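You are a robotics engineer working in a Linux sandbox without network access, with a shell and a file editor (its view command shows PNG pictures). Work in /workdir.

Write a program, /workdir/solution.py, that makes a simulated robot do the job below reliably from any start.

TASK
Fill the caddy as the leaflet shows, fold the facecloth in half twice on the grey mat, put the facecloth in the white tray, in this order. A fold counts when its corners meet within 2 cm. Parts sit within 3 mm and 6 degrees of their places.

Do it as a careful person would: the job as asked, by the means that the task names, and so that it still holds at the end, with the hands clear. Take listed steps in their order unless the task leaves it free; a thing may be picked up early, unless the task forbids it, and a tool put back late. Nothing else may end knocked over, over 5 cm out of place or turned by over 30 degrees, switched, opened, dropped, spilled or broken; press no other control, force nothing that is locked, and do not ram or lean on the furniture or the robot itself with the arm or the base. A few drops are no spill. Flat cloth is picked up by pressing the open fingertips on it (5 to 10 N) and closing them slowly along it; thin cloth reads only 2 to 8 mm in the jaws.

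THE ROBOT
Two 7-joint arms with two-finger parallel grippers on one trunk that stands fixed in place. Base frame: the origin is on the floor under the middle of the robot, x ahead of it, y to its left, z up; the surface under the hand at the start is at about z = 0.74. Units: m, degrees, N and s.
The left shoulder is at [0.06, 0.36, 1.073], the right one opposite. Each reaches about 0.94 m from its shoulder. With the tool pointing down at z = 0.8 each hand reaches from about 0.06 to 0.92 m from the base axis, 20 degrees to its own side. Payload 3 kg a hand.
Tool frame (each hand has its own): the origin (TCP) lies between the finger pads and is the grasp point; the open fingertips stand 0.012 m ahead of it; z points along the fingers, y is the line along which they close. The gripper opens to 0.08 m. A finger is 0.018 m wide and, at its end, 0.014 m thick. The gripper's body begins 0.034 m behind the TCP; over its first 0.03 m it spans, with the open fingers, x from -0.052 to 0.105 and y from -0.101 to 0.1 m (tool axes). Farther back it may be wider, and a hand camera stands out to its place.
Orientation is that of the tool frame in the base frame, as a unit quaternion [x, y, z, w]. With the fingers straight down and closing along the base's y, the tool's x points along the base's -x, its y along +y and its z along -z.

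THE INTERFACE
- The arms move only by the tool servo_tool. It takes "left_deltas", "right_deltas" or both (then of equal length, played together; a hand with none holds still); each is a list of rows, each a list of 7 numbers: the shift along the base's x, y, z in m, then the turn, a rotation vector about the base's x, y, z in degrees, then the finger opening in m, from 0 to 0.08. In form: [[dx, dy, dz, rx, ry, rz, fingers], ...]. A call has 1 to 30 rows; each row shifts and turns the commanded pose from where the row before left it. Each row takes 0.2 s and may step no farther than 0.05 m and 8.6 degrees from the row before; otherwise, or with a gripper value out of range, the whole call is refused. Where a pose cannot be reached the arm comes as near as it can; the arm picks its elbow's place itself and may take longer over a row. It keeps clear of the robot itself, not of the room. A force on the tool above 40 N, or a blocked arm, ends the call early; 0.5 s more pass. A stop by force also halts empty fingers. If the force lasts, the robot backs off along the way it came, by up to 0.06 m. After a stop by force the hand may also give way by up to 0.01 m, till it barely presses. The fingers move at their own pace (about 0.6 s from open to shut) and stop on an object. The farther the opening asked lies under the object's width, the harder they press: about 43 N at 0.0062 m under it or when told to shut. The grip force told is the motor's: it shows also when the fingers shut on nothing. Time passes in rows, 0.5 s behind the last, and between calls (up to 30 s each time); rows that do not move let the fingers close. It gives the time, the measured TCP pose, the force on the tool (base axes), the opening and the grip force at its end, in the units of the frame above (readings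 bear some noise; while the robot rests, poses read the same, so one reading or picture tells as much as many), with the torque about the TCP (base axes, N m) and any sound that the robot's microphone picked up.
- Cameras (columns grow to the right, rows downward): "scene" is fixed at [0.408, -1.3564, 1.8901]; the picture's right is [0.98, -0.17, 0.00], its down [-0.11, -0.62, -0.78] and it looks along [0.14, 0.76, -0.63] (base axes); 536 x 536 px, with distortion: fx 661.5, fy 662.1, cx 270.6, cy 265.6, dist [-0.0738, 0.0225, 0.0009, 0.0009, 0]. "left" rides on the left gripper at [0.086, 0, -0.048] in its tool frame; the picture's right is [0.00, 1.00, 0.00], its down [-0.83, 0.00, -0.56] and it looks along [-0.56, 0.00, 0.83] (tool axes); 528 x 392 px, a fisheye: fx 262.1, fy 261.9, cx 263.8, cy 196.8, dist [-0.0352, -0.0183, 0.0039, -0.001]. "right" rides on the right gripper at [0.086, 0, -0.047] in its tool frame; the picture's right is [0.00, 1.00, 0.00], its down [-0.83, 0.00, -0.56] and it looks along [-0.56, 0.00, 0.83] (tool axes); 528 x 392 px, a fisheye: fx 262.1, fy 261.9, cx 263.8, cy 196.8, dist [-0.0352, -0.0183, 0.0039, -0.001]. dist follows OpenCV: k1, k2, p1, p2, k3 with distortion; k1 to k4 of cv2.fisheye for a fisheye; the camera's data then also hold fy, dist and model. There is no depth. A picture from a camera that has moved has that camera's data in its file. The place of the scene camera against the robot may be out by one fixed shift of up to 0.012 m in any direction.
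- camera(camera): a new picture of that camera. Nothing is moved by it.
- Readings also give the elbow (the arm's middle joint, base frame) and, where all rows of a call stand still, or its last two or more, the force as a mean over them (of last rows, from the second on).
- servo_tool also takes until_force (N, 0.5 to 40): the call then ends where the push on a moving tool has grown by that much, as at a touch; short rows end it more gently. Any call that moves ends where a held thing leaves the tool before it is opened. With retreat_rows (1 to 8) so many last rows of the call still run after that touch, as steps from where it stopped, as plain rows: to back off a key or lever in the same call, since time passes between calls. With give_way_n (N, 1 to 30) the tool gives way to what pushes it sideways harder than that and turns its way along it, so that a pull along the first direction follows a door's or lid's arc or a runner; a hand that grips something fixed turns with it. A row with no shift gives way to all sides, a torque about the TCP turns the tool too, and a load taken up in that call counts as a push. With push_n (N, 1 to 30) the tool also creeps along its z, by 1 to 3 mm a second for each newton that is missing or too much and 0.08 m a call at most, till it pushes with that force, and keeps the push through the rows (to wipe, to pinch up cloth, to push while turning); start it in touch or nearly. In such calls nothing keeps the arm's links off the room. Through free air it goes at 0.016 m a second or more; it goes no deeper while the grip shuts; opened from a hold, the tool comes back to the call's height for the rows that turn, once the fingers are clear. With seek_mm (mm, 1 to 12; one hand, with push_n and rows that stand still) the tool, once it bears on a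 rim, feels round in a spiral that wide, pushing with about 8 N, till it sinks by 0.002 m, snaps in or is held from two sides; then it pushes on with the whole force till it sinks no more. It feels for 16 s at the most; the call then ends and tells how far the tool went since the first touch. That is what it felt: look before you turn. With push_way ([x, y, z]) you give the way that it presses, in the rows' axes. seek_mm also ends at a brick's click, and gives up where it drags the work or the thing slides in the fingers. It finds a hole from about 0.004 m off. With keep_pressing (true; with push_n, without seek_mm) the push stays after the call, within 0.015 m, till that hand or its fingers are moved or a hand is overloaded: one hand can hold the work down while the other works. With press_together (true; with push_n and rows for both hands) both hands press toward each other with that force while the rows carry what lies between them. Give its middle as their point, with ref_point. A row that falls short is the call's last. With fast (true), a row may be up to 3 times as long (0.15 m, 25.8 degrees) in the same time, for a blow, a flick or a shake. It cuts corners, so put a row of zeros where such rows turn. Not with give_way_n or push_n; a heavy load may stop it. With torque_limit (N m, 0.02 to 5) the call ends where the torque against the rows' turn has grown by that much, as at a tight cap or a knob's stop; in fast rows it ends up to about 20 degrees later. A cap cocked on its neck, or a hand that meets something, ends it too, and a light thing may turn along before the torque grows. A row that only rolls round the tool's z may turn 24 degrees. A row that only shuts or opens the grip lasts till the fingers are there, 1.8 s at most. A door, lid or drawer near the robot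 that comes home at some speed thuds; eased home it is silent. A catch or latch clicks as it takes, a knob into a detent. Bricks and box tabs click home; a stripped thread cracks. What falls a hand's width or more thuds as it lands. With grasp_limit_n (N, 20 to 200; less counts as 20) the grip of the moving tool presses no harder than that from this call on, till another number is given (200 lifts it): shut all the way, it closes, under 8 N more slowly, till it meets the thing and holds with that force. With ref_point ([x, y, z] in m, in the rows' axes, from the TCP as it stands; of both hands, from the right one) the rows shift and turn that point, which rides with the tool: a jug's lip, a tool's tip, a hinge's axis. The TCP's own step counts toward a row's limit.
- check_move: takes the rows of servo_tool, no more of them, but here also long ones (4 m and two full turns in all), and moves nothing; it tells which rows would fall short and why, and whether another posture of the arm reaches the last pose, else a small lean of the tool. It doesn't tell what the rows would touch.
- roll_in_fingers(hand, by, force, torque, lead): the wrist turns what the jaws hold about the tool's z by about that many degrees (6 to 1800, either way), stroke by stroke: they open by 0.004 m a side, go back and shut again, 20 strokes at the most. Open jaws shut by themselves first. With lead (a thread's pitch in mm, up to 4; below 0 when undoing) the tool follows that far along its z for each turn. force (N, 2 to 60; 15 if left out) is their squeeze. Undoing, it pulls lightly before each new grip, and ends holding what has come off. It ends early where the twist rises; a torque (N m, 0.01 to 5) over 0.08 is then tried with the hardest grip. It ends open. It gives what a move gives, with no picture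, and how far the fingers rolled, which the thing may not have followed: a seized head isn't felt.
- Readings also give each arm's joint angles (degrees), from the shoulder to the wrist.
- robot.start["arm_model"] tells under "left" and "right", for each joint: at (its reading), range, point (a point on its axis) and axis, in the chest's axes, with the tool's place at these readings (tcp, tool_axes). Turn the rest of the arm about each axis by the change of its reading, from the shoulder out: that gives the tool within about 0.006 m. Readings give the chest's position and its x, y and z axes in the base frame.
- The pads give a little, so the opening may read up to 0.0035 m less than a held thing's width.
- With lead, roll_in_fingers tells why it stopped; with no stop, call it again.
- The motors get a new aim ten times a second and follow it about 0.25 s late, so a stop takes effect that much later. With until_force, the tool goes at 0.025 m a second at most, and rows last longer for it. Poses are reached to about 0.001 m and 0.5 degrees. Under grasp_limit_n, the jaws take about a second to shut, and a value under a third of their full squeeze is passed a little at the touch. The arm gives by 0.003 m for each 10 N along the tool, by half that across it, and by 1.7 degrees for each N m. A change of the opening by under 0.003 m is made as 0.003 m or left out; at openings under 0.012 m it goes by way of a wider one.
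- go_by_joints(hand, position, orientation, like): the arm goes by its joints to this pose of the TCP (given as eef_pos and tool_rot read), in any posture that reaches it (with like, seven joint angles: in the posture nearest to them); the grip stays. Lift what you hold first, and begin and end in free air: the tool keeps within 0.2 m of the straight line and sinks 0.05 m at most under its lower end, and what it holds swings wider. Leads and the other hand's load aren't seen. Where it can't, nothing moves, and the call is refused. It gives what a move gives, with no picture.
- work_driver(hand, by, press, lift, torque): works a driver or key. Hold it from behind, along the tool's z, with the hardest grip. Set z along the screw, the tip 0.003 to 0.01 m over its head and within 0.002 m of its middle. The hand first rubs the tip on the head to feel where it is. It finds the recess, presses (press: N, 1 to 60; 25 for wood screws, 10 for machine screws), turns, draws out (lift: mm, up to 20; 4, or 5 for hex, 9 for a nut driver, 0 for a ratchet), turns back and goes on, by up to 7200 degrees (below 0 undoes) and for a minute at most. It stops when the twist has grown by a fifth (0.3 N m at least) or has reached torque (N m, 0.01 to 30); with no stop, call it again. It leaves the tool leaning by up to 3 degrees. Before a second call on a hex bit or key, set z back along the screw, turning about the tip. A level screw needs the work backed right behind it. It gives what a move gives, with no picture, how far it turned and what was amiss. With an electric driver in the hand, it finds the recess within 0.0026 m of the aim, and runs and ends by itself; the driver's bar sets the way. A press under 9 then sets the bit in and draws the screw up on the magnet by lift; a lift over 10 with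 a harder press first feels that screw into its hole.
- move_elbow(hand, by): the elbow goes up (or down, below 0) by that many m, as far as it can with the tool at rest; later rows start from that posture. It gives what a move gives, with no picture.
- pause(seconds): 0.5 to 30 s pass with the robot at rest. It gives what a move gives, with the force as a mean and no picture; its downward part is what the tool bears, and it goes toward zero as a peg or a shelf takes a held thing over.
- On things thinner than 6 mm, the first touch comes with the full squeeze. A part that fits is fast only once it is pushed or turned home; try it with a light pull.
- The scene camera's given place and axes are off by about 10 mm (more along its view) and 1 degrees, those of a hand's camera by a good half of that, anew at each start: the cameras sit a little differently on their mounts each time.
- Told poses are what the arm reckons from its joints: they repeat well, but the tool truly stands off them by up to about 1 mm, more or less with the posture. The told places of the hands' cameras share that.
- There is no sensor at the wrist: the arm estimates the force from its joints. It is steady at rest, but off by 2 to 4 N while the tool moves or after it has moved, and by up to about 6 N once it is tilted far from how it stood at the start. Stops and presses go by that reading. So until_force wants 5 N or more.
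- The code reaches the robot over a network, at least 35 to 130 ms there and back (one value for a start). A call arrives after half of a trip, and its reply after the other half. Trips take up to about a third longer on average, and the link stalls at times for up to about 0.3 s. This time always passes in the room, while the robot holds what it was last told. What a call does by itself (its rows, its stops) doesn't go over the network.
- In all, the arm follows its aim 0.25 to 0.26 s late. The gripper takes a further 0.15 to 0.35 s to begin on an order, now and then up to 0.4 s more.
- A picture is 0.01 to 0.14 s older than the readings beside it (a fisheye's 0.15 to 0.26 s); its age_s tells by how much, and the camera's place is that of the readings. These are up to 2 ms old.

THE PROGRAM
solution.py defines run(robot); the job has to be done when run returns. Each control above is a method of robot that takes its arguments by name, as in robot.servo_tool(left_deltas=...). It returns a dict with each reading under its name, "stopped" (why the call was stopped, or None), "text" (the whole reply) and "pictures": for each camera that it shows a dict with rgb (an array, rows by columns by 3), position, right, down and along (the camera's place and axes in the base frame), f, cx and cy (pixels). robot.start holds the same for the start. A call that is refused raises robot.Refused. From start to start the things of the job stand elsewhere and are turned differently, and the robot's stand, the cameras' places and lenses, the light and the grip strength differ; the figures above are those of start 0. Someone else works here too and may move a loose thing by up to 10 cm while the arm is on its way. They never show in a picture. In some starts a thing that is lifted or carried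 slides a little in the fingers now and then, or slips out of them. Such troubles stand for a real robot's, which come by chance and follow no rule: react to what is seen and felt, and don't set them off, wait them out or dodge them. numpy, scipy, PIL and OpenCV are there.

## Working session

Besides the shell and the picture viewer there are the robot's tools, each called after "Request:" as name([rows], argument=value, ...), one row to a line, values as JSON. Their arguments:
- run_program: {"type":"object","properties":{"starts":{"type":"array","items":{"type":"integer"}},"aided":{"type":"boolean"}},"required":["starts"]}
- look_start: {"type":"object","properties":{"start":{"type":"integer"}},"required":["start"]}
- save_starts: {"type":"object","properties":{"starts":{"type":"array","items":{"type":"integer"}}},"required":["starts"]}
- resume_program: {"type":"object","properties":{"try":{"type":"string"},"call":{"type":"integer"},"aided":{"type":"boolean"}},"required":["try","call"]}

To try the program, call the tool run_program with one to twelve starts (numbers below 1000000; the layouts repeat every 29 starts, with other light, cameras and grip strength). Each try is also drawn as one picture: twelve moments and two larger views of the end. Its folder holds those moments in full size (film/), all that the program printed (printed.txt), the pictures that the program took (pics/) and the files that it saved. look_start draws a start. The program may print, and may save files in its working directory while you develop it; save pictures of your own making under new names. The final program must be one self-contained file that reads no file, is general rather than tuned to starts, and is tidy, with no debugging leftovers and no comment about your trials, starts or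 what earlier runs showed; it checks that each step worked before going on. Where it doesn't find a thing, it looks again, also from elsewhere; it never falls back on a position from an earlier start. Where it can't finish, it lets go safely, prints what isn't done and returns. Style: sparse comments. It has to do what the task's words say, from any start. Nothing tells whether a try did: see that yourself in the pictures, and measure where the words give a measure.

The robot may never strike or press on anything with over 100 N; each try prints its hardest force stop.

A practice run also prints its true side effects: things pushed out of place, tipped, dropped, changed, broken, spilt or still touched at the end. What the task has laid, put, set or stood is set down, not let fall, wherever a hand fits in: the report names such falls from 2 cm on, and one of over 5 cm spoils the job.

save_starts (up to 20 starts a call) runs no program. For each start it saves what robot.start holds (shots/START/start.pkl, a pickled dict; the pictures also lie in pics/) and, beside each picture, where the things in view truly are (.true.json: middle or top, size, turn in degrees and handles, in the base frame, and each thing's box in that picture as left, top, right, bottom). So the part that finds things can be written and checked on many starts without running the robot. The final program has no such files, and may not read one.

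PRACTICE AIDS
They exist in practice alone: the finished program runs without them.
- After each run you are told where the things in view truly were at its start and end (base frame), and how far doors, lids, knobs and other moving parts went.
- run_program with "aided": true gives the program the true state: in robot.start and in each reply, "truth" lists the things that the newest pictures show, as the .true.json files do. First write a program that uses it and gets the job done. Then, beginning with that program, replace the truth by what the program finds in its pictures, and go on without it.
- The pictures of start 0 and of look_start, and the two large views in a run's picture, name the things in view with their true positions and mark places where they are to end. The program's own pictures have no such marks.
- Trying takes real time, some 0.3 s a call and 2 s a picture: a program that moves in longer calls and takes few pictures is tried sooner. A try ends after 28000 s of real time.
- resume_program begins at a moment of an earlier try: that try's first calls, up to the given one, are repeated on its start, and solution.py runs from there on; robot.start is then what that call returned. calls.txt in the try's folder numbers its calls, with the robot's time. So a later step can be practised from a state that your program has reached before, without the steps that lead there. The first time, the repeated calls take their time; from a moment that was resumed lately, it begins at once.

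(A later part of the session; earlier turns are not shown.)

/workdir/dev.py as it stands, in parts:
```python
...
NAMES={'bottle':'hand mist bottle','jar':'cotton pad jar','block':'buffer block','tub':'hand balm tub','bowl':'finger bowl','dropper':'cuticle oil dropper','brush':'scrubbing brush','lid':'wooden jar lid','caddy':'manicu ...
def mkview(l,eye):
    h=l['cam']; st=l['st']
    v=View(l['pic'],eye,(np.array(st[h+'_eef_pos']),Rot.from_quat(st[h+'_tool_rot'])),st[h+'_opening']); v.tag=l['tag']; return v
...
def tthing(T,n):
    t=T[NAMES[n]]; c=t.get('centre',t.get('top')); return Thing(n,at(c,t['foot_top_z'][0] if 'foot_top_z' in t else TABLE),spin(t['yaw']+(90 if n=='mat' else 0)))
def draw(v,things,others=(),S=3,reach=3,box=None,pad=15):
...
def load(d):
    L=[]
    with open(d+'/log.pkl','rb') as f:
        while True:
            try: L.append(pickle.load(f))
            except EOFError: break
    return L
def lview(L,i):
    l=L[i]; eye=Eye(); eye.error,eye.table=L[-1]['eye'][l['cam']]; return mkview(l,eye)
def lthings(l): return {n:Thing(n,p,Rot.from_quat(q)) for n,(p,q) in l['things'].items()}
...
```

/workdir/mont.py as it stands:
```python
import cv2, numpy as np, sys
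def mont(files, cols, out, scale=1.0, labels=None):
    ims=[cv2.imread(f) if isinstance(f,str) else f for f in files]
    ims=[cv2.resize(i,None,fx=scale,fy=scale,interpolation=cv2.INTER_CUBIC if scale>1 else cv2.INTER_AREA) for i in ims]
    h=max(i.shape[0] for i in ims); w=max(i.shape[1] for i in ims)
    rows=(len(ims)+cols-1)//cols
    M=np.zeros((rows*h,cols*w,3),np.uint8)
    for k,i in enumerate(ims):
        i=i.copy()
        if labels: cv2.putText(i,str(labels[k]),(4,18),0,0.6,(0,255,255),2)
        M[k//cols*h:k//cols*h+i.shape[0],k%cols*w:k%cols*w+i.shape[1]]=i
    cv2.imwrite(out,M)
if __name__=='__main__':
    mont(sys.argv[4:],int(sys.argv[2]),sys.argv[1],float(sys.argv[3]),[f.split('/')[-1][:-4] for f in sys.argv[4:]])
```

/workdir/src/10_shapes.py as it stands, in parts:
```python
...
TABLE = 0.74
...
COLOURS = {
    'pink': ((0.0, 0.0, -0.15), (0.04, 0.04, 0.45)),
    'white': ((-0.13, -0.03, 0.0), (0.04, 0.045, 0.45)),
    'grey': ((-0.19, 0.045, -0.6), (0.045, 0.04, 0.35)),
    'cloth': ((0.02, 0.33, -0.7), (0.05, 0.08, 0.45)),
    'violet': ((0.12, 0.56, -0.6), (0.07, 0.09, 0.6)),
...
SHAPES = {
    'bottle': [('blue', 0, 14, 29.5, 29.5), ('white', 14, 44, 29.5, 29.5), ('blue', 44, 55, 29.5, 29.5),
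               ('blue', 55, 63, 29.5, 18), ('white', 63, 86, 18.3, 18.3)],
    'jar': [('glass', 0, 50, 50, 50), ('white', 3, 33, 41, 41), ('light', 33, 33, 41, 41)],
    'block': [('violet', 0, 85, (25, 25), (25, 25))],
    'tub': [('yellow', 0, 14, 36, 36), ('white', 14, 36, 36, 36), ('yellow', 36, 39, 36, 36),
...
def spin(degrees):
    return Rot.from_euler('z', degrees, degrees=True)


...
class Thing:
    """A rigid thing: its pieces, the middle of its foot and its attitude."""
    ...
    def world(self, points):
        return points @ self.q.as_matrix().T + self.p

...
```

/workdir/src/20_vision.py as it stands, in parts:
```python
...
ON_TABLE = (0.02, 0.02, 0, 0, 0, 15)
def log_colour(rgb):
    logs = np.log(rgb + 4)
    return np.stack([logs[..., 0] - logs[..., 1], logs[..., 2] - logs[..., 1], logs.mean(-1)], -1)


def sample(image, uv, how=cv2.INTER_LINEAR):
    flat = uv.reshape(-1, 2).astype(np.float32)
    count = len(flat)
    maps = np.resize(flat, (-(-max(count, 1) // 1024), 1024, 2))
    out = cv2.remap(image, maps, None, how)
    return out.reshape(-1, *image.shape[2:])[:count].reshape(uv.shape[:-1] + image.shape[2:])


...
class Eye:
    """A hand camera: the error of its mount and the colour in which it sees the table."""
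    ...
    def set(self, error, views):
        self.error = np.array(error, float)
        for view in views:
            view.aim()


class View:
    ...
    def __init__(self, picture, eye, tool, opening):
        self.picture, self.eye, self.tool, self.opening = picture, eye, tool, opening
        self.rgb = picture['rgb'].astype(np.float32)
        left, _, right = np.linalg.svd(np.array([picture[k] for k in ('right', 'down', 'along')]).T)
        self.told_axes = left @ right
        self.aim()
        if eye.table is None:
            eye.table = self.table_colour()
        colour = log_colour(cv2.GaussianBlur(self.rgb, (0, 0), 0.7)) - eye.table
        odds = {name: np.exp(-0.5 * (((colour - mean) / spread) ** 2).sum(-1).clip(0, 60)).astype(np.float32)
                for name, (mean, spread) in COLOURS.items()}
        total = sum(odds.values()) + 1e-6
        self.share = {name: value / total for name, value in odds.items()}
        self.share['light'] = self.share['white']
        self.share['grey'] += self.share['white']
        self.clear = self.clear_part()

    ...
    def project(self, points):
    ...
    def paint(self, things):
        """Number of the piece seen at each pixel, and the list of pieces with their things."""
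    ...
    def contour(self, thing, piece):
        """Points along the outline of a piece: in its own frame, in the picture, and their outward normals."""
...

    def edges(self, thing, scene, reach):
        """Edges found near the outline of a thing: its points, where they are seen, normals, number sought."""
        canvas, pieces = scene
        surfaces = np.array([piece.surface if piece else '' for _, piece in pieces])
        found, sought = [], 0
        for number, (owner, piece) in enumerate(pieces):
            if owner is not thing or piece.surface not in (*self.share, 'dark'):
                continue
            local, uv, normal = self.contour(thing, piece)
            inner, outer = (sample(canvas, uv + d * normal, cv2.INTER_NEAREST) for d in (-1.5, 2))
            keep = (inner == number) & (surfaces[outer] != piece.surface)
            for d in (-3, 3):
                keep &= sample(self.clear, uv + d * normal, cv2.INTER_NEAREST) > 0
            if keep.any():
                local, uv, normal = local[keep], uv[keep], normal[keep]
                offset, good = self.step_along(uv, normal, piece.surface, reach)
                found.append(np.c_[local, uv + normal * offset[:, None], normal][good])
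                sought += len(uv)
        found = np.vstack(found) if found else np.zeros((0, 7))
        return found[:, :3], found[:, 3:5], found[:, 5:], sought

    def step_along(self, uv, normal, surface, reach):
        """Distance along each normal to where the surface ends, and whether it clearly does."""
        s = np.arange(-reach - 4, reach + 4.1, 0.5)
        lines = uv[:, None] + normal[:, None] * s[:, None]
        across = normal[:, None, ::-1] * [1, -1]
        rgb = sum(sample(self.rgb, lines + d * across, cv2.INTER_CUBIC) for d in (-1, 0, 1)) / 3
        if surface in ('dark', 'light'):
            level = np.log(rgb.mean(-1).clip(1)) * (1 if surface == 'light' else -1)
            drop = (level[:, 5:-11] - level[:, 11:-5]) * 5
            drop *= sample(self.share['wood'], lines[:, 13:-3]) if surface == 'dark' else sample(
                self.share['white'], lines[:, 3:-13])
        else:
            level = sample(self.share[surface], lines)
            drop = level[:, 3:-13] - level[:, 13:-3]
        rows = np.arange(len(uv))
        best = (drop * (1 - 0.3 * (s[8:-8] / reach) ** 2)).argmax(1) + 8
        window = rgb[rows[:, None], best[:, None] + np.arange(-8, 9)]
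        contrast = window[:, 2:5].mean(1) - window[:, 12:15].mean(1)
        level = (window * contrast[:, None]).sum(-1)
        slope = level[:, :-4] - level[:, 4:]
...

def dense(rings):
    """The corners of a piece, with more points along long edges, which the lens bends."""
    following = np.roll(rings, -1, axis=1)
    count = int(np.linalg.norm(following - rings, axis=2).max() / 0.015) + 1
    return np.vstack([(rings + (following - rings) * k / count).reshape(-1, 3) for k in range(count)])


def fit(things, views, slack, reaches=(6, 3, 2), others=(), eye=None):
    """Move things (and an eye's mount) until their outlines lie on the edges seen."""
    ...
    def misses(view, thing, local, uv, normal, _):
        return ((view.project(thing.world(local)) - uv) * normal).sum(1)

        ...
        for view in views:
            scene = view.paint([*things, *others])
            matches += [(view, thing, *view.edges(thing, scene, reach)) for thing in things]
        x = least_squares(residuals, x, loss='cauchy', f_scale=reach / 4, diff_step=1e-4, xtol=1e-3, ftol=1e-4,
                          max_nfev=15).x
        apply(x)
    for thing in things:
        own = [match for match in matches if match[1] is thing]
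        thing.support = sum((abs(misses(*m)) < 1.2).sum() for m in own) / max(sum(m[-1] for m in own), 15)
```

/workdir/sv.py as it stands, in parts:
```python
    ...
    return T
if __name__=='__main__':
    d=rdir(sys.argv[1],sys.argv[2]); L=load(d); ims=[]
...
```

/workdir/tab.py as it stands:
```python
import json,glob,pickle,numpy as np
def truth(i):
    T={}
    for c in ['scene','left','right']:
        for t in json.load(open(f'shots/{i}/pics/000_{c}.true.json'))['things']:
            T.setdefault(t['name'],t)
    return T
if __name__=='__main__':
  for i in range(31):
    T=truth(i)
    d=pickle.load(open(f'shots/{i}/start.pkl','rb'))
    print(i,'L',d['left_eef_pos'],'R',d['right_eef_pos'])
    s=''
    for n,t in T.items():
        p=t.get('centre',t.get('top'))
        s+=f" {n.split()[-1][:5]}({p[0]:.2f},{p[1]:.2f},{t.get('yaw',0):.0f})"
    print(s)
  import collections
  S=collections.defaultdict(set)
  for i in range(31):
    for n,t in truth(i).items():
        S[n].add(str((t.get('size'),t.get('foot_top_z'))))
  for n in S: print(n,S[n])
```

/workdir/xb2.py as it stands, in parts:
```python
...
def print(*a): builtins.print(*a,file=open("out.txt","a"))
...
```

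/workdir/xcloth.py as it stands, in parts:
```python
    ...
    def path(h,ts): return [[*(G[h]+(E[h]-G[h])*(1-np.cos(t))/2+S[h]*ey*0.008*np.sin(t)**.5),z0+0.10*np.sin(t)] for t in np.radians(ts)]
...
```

Request:
run_program(starts=[13,14,17,18], aided=true)

```text
start 13: the program ran to its end; ended at 242 s after 114 calls; force stops 0; side effects: none; picture: runs/043_start13/film.png
truly, at the start (base frame, m): manicure caddy middle [0.823, 0.269, 0.752], turned -90.0 degrees; hand mist bottle middle [0.559, 0.397, 0.783], turned 90.0 degrees; cotton pad jar middle [0.659, 0.272, 0.765], turned 93.0 degrees; buffer block middle [0.598, 0.265, 0.782], turned -128.0 degrees; hand balm tub middle [0.663, 0.484, 0.766], turned -68.0 degrees; finger bowl middle [0.628, 0.37, 0.757], turned 26.0 degrees; cuticle oil dropper middle [0.721, 0.142, 0.775], turned 175.0 degrees; scrubbing brush middle [0.595, 0.159, 0.752], turned -133.0 degrees; wooden jar lid middle [0.546, -0.328, 0.753], turned 177.0 degrees; facecloth middle [0.715, -0.109, 0.744], its own corners [[0.559, 0.037, 0.743], [0.584, -0.257, 0.766], [0.859, -0.252, 0.743], [0.842, 0.048, 0.744]], 100% lying open; grey mat top [0.695, -0.06, 0.74], turned -90.0 degrees; tray top [0.712, -0.355, 0.744], turned -100.0 degrees; white tray middle [0.712, -0.355, 0.755], turned -100.0 degrees
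truly, at the end (base frame, m): manicure caddy middle [0.823, 0.269, 0.752], turned -90.0 degrees; hand mist bottle middle [0.559, 0.397, 0.783], turned 90.0 degrees; cotton pad jar middle [0.659, 0.272, 0.765], turned 93.0 degrees; buffer block middle [0.598, 0.265, 0.782], turned -128.0 degrees; hand balm tub middle [0.663, 0.484, 0.766], turned -68.0 degrees; finger bowl middle [0.628, 0.37, 0.757], turned 26.0 degrees; cuticle oil dropper middle [0.721, 0.142, 0.775], turned 175.0 degrees; scrubbing brush middle [0.595, 0.159, 0.752], turned -133.0 degrees; wooden jar lid middle [0.546, -0.328, 0.753], turned 177.0 degrees; facecloth middle [0.715, -0.109, 0.744], its own corners [[0.559, 0.037, 0.743], [0.584, -0.257, 0.766], [0.859, -0.252, 0.743], [0.842, 0.048, 0.744]], 100% lying open; grey mat top [0.695, -0.06, 0.74], turned -90.0 degrees; tray top [0.712, -0.355, 0.744], turned -100.0 degrees; manicure leaflet middle [1.051, 0.046, 0.873], turned -88.0 degrees; white tray middle [0.712, -0.355, 0.755], turned -100.0 degrees

start 14: the program ran to its end; ended at 244 s after 114 calls; force stops 0; side effects: none; picture: runs/043_start14/film.png
truly, at the start (base frame, m): manicure caddy middle [0.82, 0.175, 0.752], turned -93.0 degrees; hand mist bottle middle [0.655, 0.064, 0.783], turned -158.0 degrees; cotton pad jar middle [0.716, 0.367, 0.765], turned -76.0 degrees; buffer block middle [0.652, 0.151, 0.782], turned -165.0 degrees; hand balm tub middle [0.641, 0.231, 0.766], turned -68.0 degrees; finger bowl middle [0.56, 0.382, 0.757], turned -40.0 degrees; cuticle oil dropper middle [0.583, 0.189, 0.775], turned -34.0 degrees; scrubbing brush middle [0.574, 0.106, 0.752], turned -91.0 degrees; wooden jar lid middle [0.655,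 -0.453, 0.753], turned -117.0 degrees; facecloth middle [0.706, -0.186, 0.743], its own corners [[0.537, -0.055, 0.743], [0.584, -0.352, 0.743], [0.865, -0.313, 0.743], [0.818, -0.016, 0.744]], 100% lying open; grey mat top [0.695, -0.16, 0.74], turned -90.0 degrees; tray top [0.832, -0.497, 0.744], turned -96.0 degrees; white tray middle [0.832, -0.497, 0.755], turned -96.0 degrees
truly, at the end (base frame, m): manicure caddy middle [0.82, 0.175, 0.752], turned -93.0 degrees; hand mist bottle middle [0.655, 0.064, 0.783], turned -158.0 degrees; cotton pad jar middle [0.716, 0.367, 0.765], turned -76.0 degrees; buffer block middle [0.652, 0.151, 0.782], turned -165.0 degrees; hand balm tub middle [0.641, 0.231, 0.766], turned -68.0 degrees; finger bowl middle [0.56, 0.382, 0.757], turned -40.0 degrees; cuticle oil dropper middle [0.583, 0.189, 0.775], turned -34.0 degrees; scrubbing brush middle [0.574, 0.106, 0.752], turned -91.0 degrees; wooden jar lid middle [0.655, -0.453, 0.753], turned -117.0 degrees; facecloth middle [0.706, -0.186, 0.743], its own corners [[0.537, -0.055, 0.743], [0.584, -0.352, 0.743], [0.865, -0.313, 0.743], [0.818, -0.016, 0.744]], 100% lying open; grey mat top [0.695, -0.16, 0.74], turned -90.0 degrees; tray top [0.832, -0.497, 0.744], turned -96.0 degrees; manicure leaflet middle [1.038, -0.103, 0.873], turned -94.0 degrees; white tray middle [0.832, -0.497, 0.755], turned -96.0 degrees

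start 17: the program ran to its end; ended at 254 s after 114 calls; force stops 0; side effects: none; picture: runs/043_start17/film.png
truly, at the start (base frame, m): manicure caddy middle [0.835, 0.34, 0.752], turned -87.0 degrees; hand mist bottle middle [0.665, 0.371, 0.783], turned -71.0 degrees; cotton pad jar middle [0.675, 0.274, 0.765], turned -107.0 degrees; buffer block middle [0.804, 0.542, 0.782], turned 50.0 degrees; hand balm tub middle [0.689, 0.184, 0.766], turned -1.0 degrees; finger bowl middle [0.66, 0.518, 0.757], turned 9.0 degrees; cuticle oil dropper middle [0.766, 0.18, 0.775], turned -162.0 degrees; scrubbing brush middle [0.608, 0.403, 0.752], turned 86.0 degrees; wooden jar lid middle [0.663, -0.336, 0.753], turned -51.0 degrees; facecloth middle [0.773, -0.036, 0.743], its own corners [[0.626, 0.12, 0.743], [0.626, -0.181, 0.743], [0.91, -0.187, 0.743], [0.91, 0.114, 0.744]], 100% lying open; grey mat top [0.745, -0.01, 0.74], turned -90.0 degrees; tray top [0.857, -0.311, 0.744], turned -95.0 degrees; white tray middle [0.857, -0.311, 0.755], turned -95.0 degrees
truly, at the end (base frame, m): manicure caddy middle [0.835, 0.34, 0.752], turned -87.0 degrees; hand mist bottle middle [0.665, 0.371, 0.783], turned -71.0 degrees; cotton pad jar middle [0.675, 0.274, 0.765], turned -107.0 degrees; buffer block middle [0.804, 0.542, 0.782], turned 50.0 degrees; hand balm tub middle [0.689, 0.184, 0.766], turned -1.0 degrees; finger bowl middle [0.66, 0.518, 0.757], turned 9.0 degrees; cuticle oil dropper middle [0.766, 0.18, 0.775], turned -162.0 degrees; scrubbing brush middle [0.608, 0.403, 0.752], turned 86.0 degrees; wooden jar lid middle [0.663, -0.336, 0.753], turned -51.0 degrees; facecloth middle [0.773, -0.036, 0.743], its own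 corners [[0.626, 0.12, 0.743], [0.626, -0.181, 0.743], [0.91, -0.187, 0.743], [0.91, 0.114, 0.744]], 100% lying open; grey mat top [0.745, -0.01, 0.74], turned -90.0 degrees; tray top [0.857, -0.311, 0.744], turned -95.0 degrees; manicure leaflet middle [1.095, 0.101, 0.873], turned -70.0 degrees

start 18: the program ran to its end; ended at 244 s after 114 calls; force stops 0; side effects: none; picture: runs/043_start18/film.png
truly, at the start (base frame, m): manicure caddy middle [0.788, 0.153, 0.752], turned -87.0 degrees; hand mist bottle middle [0.648, 0.266, 0.783], turned -120.0 degrees; cotton pad jar middle [0.657, 0.395, 0.765], turned 55.0 degrees; buffer block middle [0.653, 0.119, 0.782], turned 123.0 degrees; hand balm tub middle [0.675, 0.041, 0.766], turned -10.0 degrees; finger bowl middle [0.549, 0.261, 0.757], turned -154.0 degrees; cuticle oil dropper middle [0.732, 0.351, 0.775], turned -140.0 degrees; scrubbing brush middle [0.556, 0.084, 0.752], turned -106.0 degrees; wooden jar lid middle [0.558, -0.471, 0.753], turned -37.0 degrees; facecloth middle [0.729, -0.173, 0.743], its own corners [[0.575, -0.024, 0.743], [0.59, -0.325, 0.743], [0.873, -0.317, 0.743], [0.858, -0.016, 0.744]], 100% lying open; grey mat top [0.695, -0.16, 0.74], turned -90.0 degrees; tray top [0.729, -0.461, 0.744], turned -97.0 degrees; white tray middle [0.729, -0.461, 0.755], turned -97.0 degrees
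truly, at the end (base frame, m): manicure caddy middle [0.788, 0.153, 0.752], turned -87.0 degrees; hand mist bottle middle [0.648, 0.266, 0.783], turned -120.0 degrees; cotton pad jar middle [0.657, 0.395, 0.765], turned 55.0 degrees; buffer block middle [0.653, 0.119, 0.782], turned 123.0 degrees; hand balm tub middle [0.675, 0.041, 0.766], turned -10.0 degrees; finger bowl middle [0.549, 0.261, 0.757], turned -154.0 degrees; cuticle oil dropper middle [0.732, 0.351, 0.775], turned -140.0 degrees; scrubbing brush middle [0.556, 0.084, 0.752], turned -106.0 degrees; wooden jar lid middle [0.575, -0.534, 0.753], turned -21.0 degrees; facecloth middle [0.729, -0.173, 0.743], its own corners [[0.575, -0.024, 0.743], [0.59, -0.325, 0.743], [0.873, -0.317, 0.743], [0.858, -0.016, 0.744]], 100% lying open; grey mat top [0.695, -0.16, 0.74], turned -90.0 degrees; tray top [0.729, -0.461, 0.744], turned -97.0 degrees; manicure leaflet middle [1.017, -0.111, 0.873], turned -98.0 degrees; white tray middle [0.729, -0.461, 0.755], turned -97.0 degrees
```

```bash
cd /workdir && cat > t8.py <<'EOF'
from dev import *
import collections
S=collections.defaultdict(list)
for d in sorted(glob.glob('runs/043*'))+sorted(glob.glob('runs/042*')):
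    L=load(d); T={}
    for l in L:
        for t in l['truth']: T.setdefault(t['name'],t)
    for k,v in truth0(int(d.split('start')[1])%29).items(): T.setdefault(k,v)
    th={n:tthing(T,n) for n in NAMES if n not in('mat',)}
    th['caddy']=lthings(L[-1])['caddy']; th['tray'].p[2]=TABLE
    for i,l in enumerate(L):
        if '042' in d and (l['tag']=='seat' or i<11): continue
        if not l['thing'] or l['thing']=='lid' and l['cam']=='left': continue
        now={t['name']:t for t in l['truth']}
        n=l['thing']
        if NAMES[n] not in now: continue
        if n!='caddy': th[n]=tthing(now,n)
        v=lview(L,i); cv,pcs=v.paint(list(th.values())); col=log_colour(cv2.GaussianBlur(v.rgb,(0,0),0.7))-v.eye.table
        for k,(o,pc) in enumerate(pcs):
            if o is th[n] and pc.surface!='dark':
                m=cv2.erode(((cv==k)&(v.clear>0)).astype(np.uint8),np.ones((5,5)))>0
                if m.sum()>10: S[n,o.pieces.index(pc),pc.surface].append(col[m][::3])
for k,v in S.items():
    a=np.vstack(v); P=np.percentile(a,[5,50,95],axis=0); print(k,len(v),P[:,0],P[:,1],P[:,2])
EOF
python3 t8.py
```

```text
('lid', 1, 'wood') 22 [0.04 0.08 0.12] [-0.46 -0.4  -0.3 ] [-1.1  -0.69 -0.14]
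('lid', 2, 'wood') 22 [0.04 0.09 0.16] [-0.57 -0.41 -0.29] [-1.42 -0.81 -0.18]
('tray', 0, 'white') 14 [-0.15 -0.14 -0.11] [-0.06 -0.03 -0.02] [-0.44  0.04  0.38]
('bottle', 0, 'blue') 34 [-0.42 -0.34 -0.16] [0.19 0.29 0.33] [-0.98 -0.68 -0.49]
('bottle', 1, 'white') 34 [-0.24 -0.13 -0.07] [-0.01  0.02  0.18] [-0.73 -0.15  0.07]
('bottle', 2, 'blue') 34 [-0.53 -0.46 -0.23] [0.18 0.33 0.35] [-0.77 -0.53 -0.33]
('bottle', 3, 'blue') 34 [-0.6  -0.54 -0.39] [0.25 0.32 0.35] [-0.76 -0.43 -0.2 ]
('bottle', 4, 'white') 34 [-0.15 -0.13 -0.07] [-0.07 -0.03 -0.02] [-0.46 -0.04  0.19]
('jar', 0, 'glass') 63 [-0.12 -0.02  0.04] [-0.24 -0.01  0.01] [-0.8  -0.34 -0.04]
('jar', 1, 'white') 63 [-0.14 -0.07 -0.02] [-0.05 -0.01  0.05] [-0.69 -0.44 -0.24]
('jar', 2, 'light') 63 [-0.16 -0.14 -0.11] [-0.04 -0.02 -0.  ] [-0.42 -0.11  0.13]
('block', 0, 'violet') 22 [0.08 0.14 0.21] [0.46 0.54 0.57] [-0.9  -0.54 -0.29]
('tub', 0, 'yellow') 22 [0.03 0.06 0.1 ] [-0.9  -0.77 -0.42] [-0.97 -0.64 -0.45]
('tub', 1, 'white') 22 [-0.11 -0.08 -0.02] [-0.15 -0.09 -0.07] [-0.68 -0.19  0.  ]
('tub', 3, 'white') 22 [-0.15 -0.14 -0.06] [-0.05 -0.02 -0.01] [-0.39  0.11  0.26]
('bowl', 0, 'glaze') 22 [-0.31 -0.19 -0.02] [-0.05 -0.03 -0.  ] [-0.63 -0.47 -0.25]
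('bowl', 1, 'teal') 22 [-0.69 -0.59 -0.37] [-0.09 -0.06 -0.03] [-1.35 -0.89 -0.27]
('dropper', 0, 'red') 19 [0.08 0.24 0.34] [-0.3  -0.16 -0.04] [-1.49 -1.19 -0.7 ]
('dropper', 1, 'label') 20 [-0.09 -0.05  0.16] [-0.18 -0.11 -0.08] [-1.03 -0.25 -0.02]
('dropper', 2, 'red') 20 [-0.08  0.02  0.37] [-0.41 -0.13 -0.09] [-1.23 -0.46  0.01]
('dropper', 3, 'red') 20 [0.08 0.33 0.4 ] [-0.69 -0.44 -0.1 ] [-1.48 -1.22 -0.68]
('dropper', 4, 'black') 20 [-0.17 -0.09 -0.  ] [-0.08 -0.02  0.04] [-2.12 -1.78 -1.39]
('dropper', 5, 'black') 20 [-0.16 -0.1  -0.  ] [-0.09 -0.02  0.04] [-2.16 -1.74 -1.15]
('brush', 0, 'red') 22 [0.22 0.49 0.53] [-0.47 -0.39 -0.11] [-1.23 -0.97 -0.66]
('brush', 1, 'white') 22 [-0.13 -0.09  0.4 ] [-0.39 -0.09 -0.05] [-1.41 -0.4   0.15]
('caddy', 0, 'wood') 36 [0.01 0.04 0.08] [-0.43 -0.37 -0.28] [-0.55 -0.34 -0.15]
('tub', 2, 'yellow') 4 [0.   0.05 0.07] [-0.94 -0.84 -0.5 ] [-0.76 -0.6  -0.33]
```

```bash
cd /workdir && python3 - <<'EOF'
s=open('src/20_vision.py').read()
a=s.index("    def edges(self"); b=s.index("def dense")
s=s[:a]+'''    def edges(self, thing, scene, reach):
        """Edges found near the outline of a thing: its points, where they are seen, normals, number sought."""
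        canvas, pieces = scene
        surfaces = np.array([piece.surface if piece else '' for _, piece in pieces])
        found, sought = [], 0
        for number, (owner, piece) in enumerate(pieces):
            if owner is not thing or piece.surface == 'tufts' or (reach > 3 and piece.surface not in self.share):
                continue
            local, uv, normal = self.contour(thing, piece)
            inner, outer = (sample(canvas, uv + d * normal, cv2.INTER_NEAREST) for d in (-1.5, 2))
            keep = (inner == number) & (outer != number)
            keep &= (surfaces[outer] != piece.surface) | ((reach <= 3) & (outer < number - 1))
            for d in (-3, 3):
                keep &= sample(self.clear, uv + d * normal, cv2.INTER_NEAREST) > 0
            if keep.any():
                local, uv, normal = local[keep], uv[keep], normal[keep]
                offset, good = self.step_along(uv, normal, piece.surface, reach)
                found.append(np.c_[local, uv + normal * offset[:, None], normal, 0 * offset + number][good])
                sought += len(uv)
        found = np.vstack(found) if found else np.zeros((0, 8))
        self.last = found[:, 7]
        return found[:, :3], found[:, 3:5], found[:, 5:7], sought

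    def step_along(self, uv, normal, surface, reach):
        """Distance along each normal to an edge, and whether it is a clear one. From afar, colours tell which."""
        s = np.arange(-reach - 4, reach + 4.1, 0.5)
        lines = uv[:, None] + normal[:, None] * s[:, None]
        across = normal[:, None, ::-1] * [1, -1]
        rgb = sum(sample(self.rgb, lines + d * across, cv2.INTER_CUBIC) for d in (-1, 0, 1)) / 3
        slope = np.linalg.norm(rgb[:, 5:-9] - rgb[:, 9:-5], axis=-1) / np.sqrt(rgb[:, 7:-7].mean(-1).clip(0) + 20)
        merit = slope[:, 1:-1] * (slope[:, 1:-1] >= slope[:, :-2]) * (slope[:, 1:-1] >= slope[:, 2:])
        if reach > 3 and surface == 'dark':
            level = np.log(rgb.mean(-1).clip(1))
            merit *= (level[:, 11:-5] - level[:, 5:-11] > 0.08) * sample(self.share['wood'], lines[:, 13:-3])
        elif reach > 3:
            level = sample(self.share[surface], lines)
            merit *= level[:, 3:-13] - level[:, 13:-3] > 0.4
        rows = np.arange(len(uv))
        best = (merit * (1 - 0.5 * (s[8:-8] / reach) ** 2)).argmax(1)
        a, b, c = (slope[rows, best + d] for d in (0, 1, 2))
        return s[best + 8] + 0.25 * (a - c) / np.minimum(a - 2 * b + c, -1e-6), merit[rows, best] > 0.6


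'''+s[b:]
s=s.replace("        self.share['light'] = self.share['white']\n","        self.share['light'] = self.share['dark'] = self.share['white']\n")
s=s.replace("abs(misses(*m)) < 1.2","abs(misses(*m)) < 1")
open('src/20_vision.py','w').write(s)
EOF
cat > ba2.py <<'EOF'
from dev import *
from scipy.sparse import lil_matrix
TPL={
'bottle':("[('blue',0,a,f,d),('white',a,b,d,d),('blue',b,c,d,d),('blue',c,e,d,k),('white',e,g,k,k),('white',g,86,k,t)]",dict(f=29.5,d=29.5,a=14,b=44,c=55,e=63,k=18.3,g=84.5,t=16.5)),
'jar':("[('glass',0,a,f,d),('glass',a,h,d,d),('white',b,c,e,e),('light',c,c,e,e)]",dict(f=47,d=50,a=2,h=50,b=4,c=33,e=41)),
'block':("[('violet',0,h,(d,d),(d,d)),('top',h,h,(d,d),(d,d))]",dict(d=25,h=85)),
'tub':("[('yellow',0,a,f,d),('white',a,b,d,d),('yellow',b,c,d,d),('white',c,h,e,e),('top',h,h,t,t)]",dict(f=36,d=36,a=14,b=36,c=39,e=37,h=52,t=36)),
'bowl':("[('glaze',0,a,f,d),('glaze',a,b,d,d),('glaze',b,h,d,e),('teal',h,h,e,e),('top',g,g,t,t)]",dict(f=42,d=45,a=3,b=14,h=34,e=55.5,g=35,t=52)),
'dropper':("[('amber',0,a,f,d),('white',a,b,d,d),('amber',b,c,d,d),('amber',c,e,d,k),('black',e,g,k,k),('black',g,h,t,t)]",dict(f=25,d=25,a=11,b=33,c=38,e=45,k=15,g=54,h=70,t=9.5)),
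'brush':("[('red',0,a,(l,w),(l,w)),('tufts',a,24,(64,19),(64,19))]",dict(a=9,l=70,w=24)),
'lid':("[('wood',0,a,43,43),('wood',a,b,d,d),('top',b,b,t,t),('wood',b,h,k,k),('top',h,h,u,u)]",dict(a=7,b=14,d=52,t=51,h=27,k=13,u=12)),
'caddy':("[('wood',0,h,(l,w),(l,w)),('dark',h,h,d0,d0,(u0,v0)),('dark',h,h,d1,d1,(u1,v1)),('dark',h,h,(d2,d2),(d2,d2),(u2,v2)),('dark',h,h,d3,d3,(u3,v3)),('dark',h,h,d4,d4,(u4,v4)),('dark',h,h,d5,d5,(u5,v5)),('dark',h,h,(d6,e6),(d6,e6),(u6,v6))]",
  dict(h=24,l=234,w=134.5,u0=-84.5,v0=31.9,d0=30.4,u1=-22,v1=29.9,d1=50.4,u2=39.6,v2=31.9,d2=25.7,u3=87.3,v3=31.9,d3=36.5,u4=-74.5,v4=-33.6,d4=46.1,u5=-10.1,v5=-35.7,d5=25.5,u6=61.4,v6=-33.7,d6=70.6,e6=24.9)),
'mat':("[('grey',0,0,(l,w,r),(l,w,r))]",dict(l=340,w=360,r=15)),
'tray':("[('white',0,h,(f,f,r),(d,d,r))]",dict(f=190,d=200,h=30,r=15)),
}
import os
if os.path.exists('v/shp.pkl'):
    for n,P in pickle.load(open('v/shp.pkl','rb')).items(): TPL[n][1].update({k:v for k,v in P.items() if k in TPL[n][1]})
def setshape(n,P=None): SHAPES[n]=eval(TPL[n][0],{},P or TPL[n][1])
for n in TPL: setshape(n)
COLOURS['amber']=((0.29,-0.28,-1.2),(0.08,0.16,0.4))
def data(hand):
    R=[]
    for d in sorted(glob.glob('runs/043*')):
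        L=load(d); T={}
        for l in L:
            for t in l['truth']: T.setdefault(t['name'],t)
        eye=Eye(); eye.error,eye.table=L[-1]['eye'][hand]
        th={n:tthing(T,n) for n in NAMES}; th['tray'].p[2]=TABLE; th['caddy'].q=lthings(L[-1])['caddy'].q
        V=[]
        for i,l in enumerate(L):
            if l['cam']!=hand: continue
            n=l['thing'] or ('caddy' if hand=='left' else 'mat')
            if n=='lid':
                now={t['name']:t for t in l['truth']}
                if np.linalg.norm(tthing(now,'lid').p-th['lid'].p)>0.002: th['lid']=tthing(now,'lid'); V=[x for x in V if x[1]!='lid']
            V.append((mkview(l,eye),n))
        R.append(dict(eye=eye,th=th,V=V,truth={n:(t.p.copy(),t.yaw) for n,t in th.items()}))
    return R
def ba(R,names,reach):
    keys=[(n,k) for n in names for k in TPL[n][1]]; M=[]
    for r,run in enumerate(R):
        for v,n in run['V']:
            if n not in names: continue
            t=run['th'][n]; sc=v.paint([x for k,x in run['th'].items() if k!='mat' or n=='mat']); loc,uv,nm,_=v.edges(t,sc,reach)
            if not len(loc): continue
            pi=np.array([t.pieces.index(sc[1][int(k)][1]) for k in v.last]); off=np.cumsum([0]+[p.rings.size//3 for p in t.pieces]); allp=np.vstack([p.rings.reshape(-1,3) for p in t.pieces])
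            idx=np.array([off[a]+np.linalg.norm(t.pieces[a].rings.reshape(-1,3)-x,axis=1).argmin() for a,x in zip(pi,loc)])
            M.append((r,v,n,idx,loc-allp[idx],uv,nm))
    nk=len(keys); per=6+3*len(names); first=[(run['eye'].error.copy(),{n:(run['th'][n].p.copy(),run['th'][n].q) for n in names}) for run in R]
    def apply(x):
        P={n:dict(TPL[n][1]) for n in names}
        for (n,k),d in zip(keys,x): P[n][k]+=d
        pts={}
        for n in names: setshape(n,P[n]); pts[n]=np.vstack([p.rings.reshape(-1,3) for p in Thing(n).pieces])
        for r,run in enumerate(R):
            y=x[nk+r*per:nk+(r+1)*per]; run['eye'].set(first[r][0]+y[:6]*[.001,.001,.001,.005,.005,.005],[v for v,_ in run['V']])
            for j,n in enumerate(names):
                p,q=first[r][1][n]; z=y[6+3*j:9+3*j]; run['th'][n].p=p+[z[0]/1000,z[1]/1000,0]; run['th'][n].q=spin(z[2]*(run['th'][n].period>0))*q
        return P,pts
    def res(x):
        P,pts=apply(x)
        return np.concatenate([((v.project(R[r]['th'][n].world(pts[n][idx]+dl))-uv)*nm).sum(1) for r,v,n,idx,dl,uv,nm in M]+[x*0.5])
    x=np.zeros(nk+per*len(R))
    for it in range(2):
        f=res(x); J=np.stack([(res(x+0.01*e)-f)/0.01 for e in np.eye(len(x))],1).astype(np.float32); dx=0*x
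        for _ in range(8):
            w=1/(1+((f+J@dx)/(reach/5))**2); w[-len(x):]=1; dx=-np.linalg.solve((J.T*w)@J,(J.T*w)@f)
        x=x+dx
    f=res(x); P,_=apply(x); k=0; st={}
    for r,v,n,idx,*_ in M: st.setdefault(n,[]).append(f[k:k+len(idx)]); k+=len(idx)
    for n in names:
        TPL[n][1].update(P[n]); setshape(n)
        for run in R: t=run['th'][n]; run['th'][n]=Thing(n,t.p,t.q)
    return {n:round(float(np.median(abs(np.concatenate(a)))),2) for n,a in st.items()}
if __name__=='__main__':
    for hand,names in (('left',['caddy','bottle','jar','block','tub','bowl','dropper','brush']),('right',['mat','tray','lid'])):
        R=data(hand)
        for run in R:
            for n in names: fit([run['th'][n]],[v for v,k in run['V'] if k==n],ON_TABLE,(6,3),[x for k,x in run['th'].items() if k not in(n,'mat')])
        for reach in (3,3,3,2,2): st=ba(R,names,reach)
        print(st)
        for n in names: print(n,{k:round(float(v),1) for k,v in TPL[n][1].items()},np.array([(run['th'][n].p-run['truth'][n][0])[:2]*1000 for run in R]).round(1).tolist())
        pickle.dump([(run['eye'].error,{n:(t.p,t.q) for n,t in run['th'].items()}) for run in R],open(f'v/ba_{hand}.pkl','wb'))
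    pickle.dump({n:TPL[n][1] for n in TPL},open('v/shp.pkl','wb'))
EOF
time python3 ba2.py
```

```text
{'bottle': 0.29, 'jar': 0.43, 'block': 0.27, 'tub': 0.34, 'bowl': 0.4, 'dropper': 0.41, 'brush': 0.28, 'caddy': 0.3}
caddy {'h': 22.3, 'l': 235.1, 'w': 134.9, 'u0': -84.9, 'v0': 32.1, 'd0': 30.7, 'u1': -21.9, 'v1': 30.1, 'd1': 50.8, 'u2': 40.0, 'v2': 32.1, 'd2': 25.8, 'u3': 88.0, 'v3': 32.1, 'd3': 36.7, 'u4': -74.9, 'v4': -33.9, 'd4': 46.5, 'u5': -9.9, 'v5': -35.9, 'd5': 25.7, 'u6': 62.0, 'v6': -33.9, 'd6': 70.9, 'e6': 25.0} [[-1.6, 0.4], [-0.7, 0.2], [-0.4, 0.7], [-1.2, 0.9]]
bottle {'f': 29.6, 'd': 30.0, 'a': 17.9, 'b': 44.7, 'c': 54.6, 'e': 62.0, 'k': 19.2, 'g': 83.1, 't': 14.7} [[-0.9, 0.1], [-0.8, -0.2], [-0.4, -0.0], [-0.1, -0.0]]
jar {'f': 47.0, 'd': 49.8, 'a': -0.5, 'h': 49.0, 'b': -2.9, 'c': 31.0, 'e': 41.1} [[-0.8, -0.1], [-0.7, 0.0], [-0.9, 0.5], [-1.3, -0.1]]
block {'d': 25.0, 'h': 84.0} [[-1.1, 0.8], [-0.5, -0.3], [-0.6, -0.1], [-0.4, 0.7]]
tub {'f': 36.0, 'd': 36.8, 'a': 14.7, 'b': 35.8, 'c': 39.3, 'e': 37.3, 'h': 50.0, 't': 37.1} [[-0.5, 0.3], [0.1, 0.5], [0.4, 0.3], [-0.9, 0.2]]
bowl {'f': 42.0, 'd': 44.9, 'a': 2.3, 'b': 14.0, 'h': 32.9, 'e': 56.0, 'g': 35.2, 't': 52.3} [[-0.9, 0.8], [0.4, 0.1], [-0.6, -0.1], [-0.0, 0.2]]
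dropper {'f': 24.1, 'd': 25.5, 'a': 14.8, 'b': 34.4, 'c': 34.9, 'e': 43.2, 'k': 15.5, 'g': 53.0, 'h': 67.7, 't': 9.4} [[-0.4, 0.5], [-0.6, -0.3], [-0.2, 1.4], [-0.5, 0.6]]
brush {'a': 11.4, 'l': 69.8, 'w': 23.5} [[-0.7, 0.3], [-0.0, 0.3], [-0.6, -0.1], [-0.1, 0.8]]
{'mat': 0.14, 'lid': 0.31, 'tray': 0.22}
mat {'l': 339.3, 'w': 359.0, 'r': 14.8} [[0.1, -0.8], [0.0, 1.1], [0.4, -0.0], [-0.3, -0.2]]
tray {'f': 184.7, 'd': 198.8, 'h': 29.9, 'r': 15.2} [[-0.8, -1.0], [0.1, 1.2], [-0.3, -0.2], [-0.7, 0.4]]
lid {'a': 6.5, 'b': 12.5, 'd': 51.6, 't': 51.8, 'h': 25.5, 'k': 13.7, 'u': 14.0} [[-0.1, -0.2], [0.1, 0.2], [-0.6, 0.1], [-0.1, -0.1]]
real	2m14.037s
user	1m56.209s
sys	0m28.944s
```

```bash
cd /workdir && python3 - <<'EOF'
s=open('ba2.py').read()
s=s.replace("[('wood',0,h,(l,w),(l,w))","[('wood',z,24,(l,w),(l,w))").replace("('dark',h,h,","('dark',24,24,").replace("dict(h=24,l=234","dict(z=1,l=234")
s=s.replace("[('blue',0,a,f,d),('white',a,b,d,d)","[('blue',z,a,d,d),('white',a,b,d,d)").replace("dict(f=29.5,d=29.5","dict(z=1,d=29.5")
s=s.replace("[('glass',0,a,f,d),('glass',a,h,d,d),('white',b,c,e,e),('light',c,c,e,e)]\",dict(f=47,d=50,a=2,h=50,b=4,c=33,e=41)","[('glass',z,h,d,d),('white',bb,c,e,e),('light',c,c,e,e)]\",dict(z=1,d=50,h=50,bb=4,c=33,e=41)")
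s=s.replace("[('violet',0,h,(d,d),(d,d)),('top',h,h,(d,d),(d,d))]\",dict(d=25,h=85)","[('violet',z,85,(d,d),(d,d)),('top',85,85,(d,d),(d,d))]\",dict(d=25,z=1)")
s=s.replace("[('yellow',0,a,f,d),('white',a,b,d,d),('yellow',b,c,d,d),('white',c,h,e,e),('top',h,h,t,t)]\",dict(f=36,","[('yellow',z,a,f,f),('white',a,b,d,d),('yellow',b,c,f,f),('white',c,h,e,e),('top',h,h,e,e)]\",dict(z=1,f=36,")
s=s.replace("[('glaze',0,a,f,d),('glaze',a,b,d,d),","[('glaze',z,b,f,d),").replace("dict(f=42,d=45,a=3,","dict(z=1,f=42,d=45,")
s=s.replace("[('amber',0,a,f,d),('white',a,b,d,d),('amber',b,c,d,d),('amber',c,e,d,k)","[('amber',z,a,f,f),('white',a,b,d,d),('amber',b,c,f,f),('amber',c,e,f,k)").replace("dict(f=25,d=25,","dict(z=1,f=25,d=25,")
s=s.replace("[('red',0,a,(l,w),(l,w))","[('red',z,a,(l,w),(l,w))").replace("dict(a=9,l=70","dict(z=1,a=9,l=70")
s=s.replace("('top',b,b,t,t),('wood',b,h,k,k),('top',h,h,u,u)]\",dict(a=7,b=14,d=52,t=51,h=27,k=13,u=12)","('top',b,b,d,d),('wood',b,h,k,k),('top',h,h,k,k)]\",dict(a=7,b=14,d=52,h=27,k=13)")
s=s.replace("[('grey',0,0,(l,w,r),(l,w,r))]\",dict(","[('grey',z,z,(l,w,r),(l,w,r))]\",dict(z=1,")
s=s.replace("[('white',0,h,(f,f,r),(d,d,r))]\",dict(f=190,d=200,h=30,r=15)","[('white',0,30,(f,f,r),(d,d,r))]\",dict(f=190,d=200,r=15)")
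s=s.replace("+[x*0.5])","+[x*0.3])")
open('ba2.py','w').write(s)
import pickle
P=pickle.load(open('v/shp.pkl','rb'))
for n in ('bottle','jar','tub','bowl','dropper','brush','lid'):
    for k in P[n]:
        if k in 'abcghe' and not (k=='e' and n in('jar','tub','bowl')): P[n][k]+=1.2
P['dropper']['c']=38; P['dropper']['f']=25
pickle.dump(P,open('v/shp.pkl','wb'))
EOF
python3 ba2.py; cat > sv3.py <<'EOF'
from ba2 import *
ims=[]
for hand,names in (('left',['bottle','jar','tub','bowl','dropper','brush']),('right',['lid'])):
    R=data(hand); B=pickle.load(open(f'v/ba_{hand}.pkl','rb')); run=R[1]; run['eye'].set(B[1][0],[v for v,_ in run['V']])
    th={n:Thing(n,*B[1][1][n]) for n in B[1][1]}
    for n in names:
        v=[v for v,k in run['V'] if k==n][1]; ims.append(draw(v,[th[n]],[t for k,t in th.items() if k not in(n,'mat')],S=3,pad=5,reach=2))
mont(ims,4,'v/a.png')
EOF
python3 sv3.py
```

```text
{'bottle': 0.3, 'jar': 0.44, 'block': 0.35, 'tub': 0.35, 'bowl': 0.4, 'dropper': 0.43, 'brush': 0.27, 'caddy': 0.3}
caddy {'z': 2.7, 'l': 235.2, 'w': 134.7, 'u0': -84.9, 'v0': 32.1, 'd0': 30.7, 'u1': -22.0, 'v1': 30.1, 'd1': 50.8, 'u2': 39.9, 'v2': 32.1, 'd2': 25.8, 'u3': 87.8, 'v3': 32.1, 'd3': 36.7, 'u4': -74.9, 'v4': -33.9, 'd4': 46.4, 'u5': -10.0, 'v5': -35.9, 'd5': 25.7, 'u6': 61.9, 'v6': -33.9, 'd6': 70.9, 'e6': 25.0} [[-1.7, 0.3], [-0.7, 0.1], [-0.4, 0.6], [-1.3, 0.8]]
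bottle {'z': 2.0, 'd': 29.9, 'a': 19.4, 'b': 46.2, 'c': 56.3, 'e': 63.5, 'k': 19.2, 'g': 84.5, 't': 17.7} [[-0.9, 0.1], [-0.8, -0.2], [-0.4, -0.0], [-0.1, -0.0]]
jar {'z': 1.1, 'd': 49.7, 'h': 50.6, 'bb': -1.1, 'c': 32.6, 'e': 41.1} [[-0.8, -0.1], [-0.7, 0.0], [-0.9, 0.5], [-1.3, -0.1]]
block {'d': 25.0, 'z': 1.7} [[-1.1, 0.8], [-0.5, -0.3], [-0.7, -0.1], [-0.5, 0.7]]
tub {'z': 1.6, 'f': 36.0, 'd': 36.8, 'a': 16.3, 'b': 38.7, 'c': 40.7, 'e': 37.2, 'h': 51.5, 't': 37.1} [[-0.5, 0.3], [0.1, 0.5], [0.4, 0.4], [-0.8, 0.3]]
bowl {'z': 3.8, 'f': 44.8, 'd': 44.9, 'b': 15.2, 'h': 34.4, 'e': 56.0, 'g': 36.7, 't': 52.3} [[-0.9, 0.8], [0.4, 0.1], [-0.6, -0.1], [-0.0, 0.2]]
dropper {'z': 3.2, 'f': 25.4, 'd': 25.3, 'a': 16.0, 'b': 36.0, 'c': 36.8, 'e': 44.7, 'k': 15.5, 'g': 54.5, 'h': 69.2, 't': 9.4} [[-0.4, 0.6], [-0.6, -0.3], [-0.2, 1.3], [-0.5, 0.6]]
brush {'z': 1.4, 'a': 13.2, 'l': 69.7, 'w': 23.4} [[-0.7, 0.2], [-0.0, 0.3], [-0.7, -0.1], [-0.1, 0.8]]
{'mat': 0.13, 'lid': 0.32, 'tray': 0.22}
mat {'z': 0.1, 'l': 339.4, 'w': 359.1, 'r': 14.8} [[0.2, -0.8], [0.0, 1.1], [0.5, 0.0], [-0.3, -0.2]]
tray {'f': 184.2, 'd': 198.9, 'r': 15.2} [[-0.8, -1.0], [0.2, 1.2], [-0.2, -0.1], [-0.7, 0.4]]
lid {'a': 6.9, 'b': 12.7, 'd': 51.8, 'h': 25.7, 'k': 13.9} [[-0.1, -0.2], [0.1, 0.2], [-0.6, 0.1], [-0.2, -0.1]]
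```

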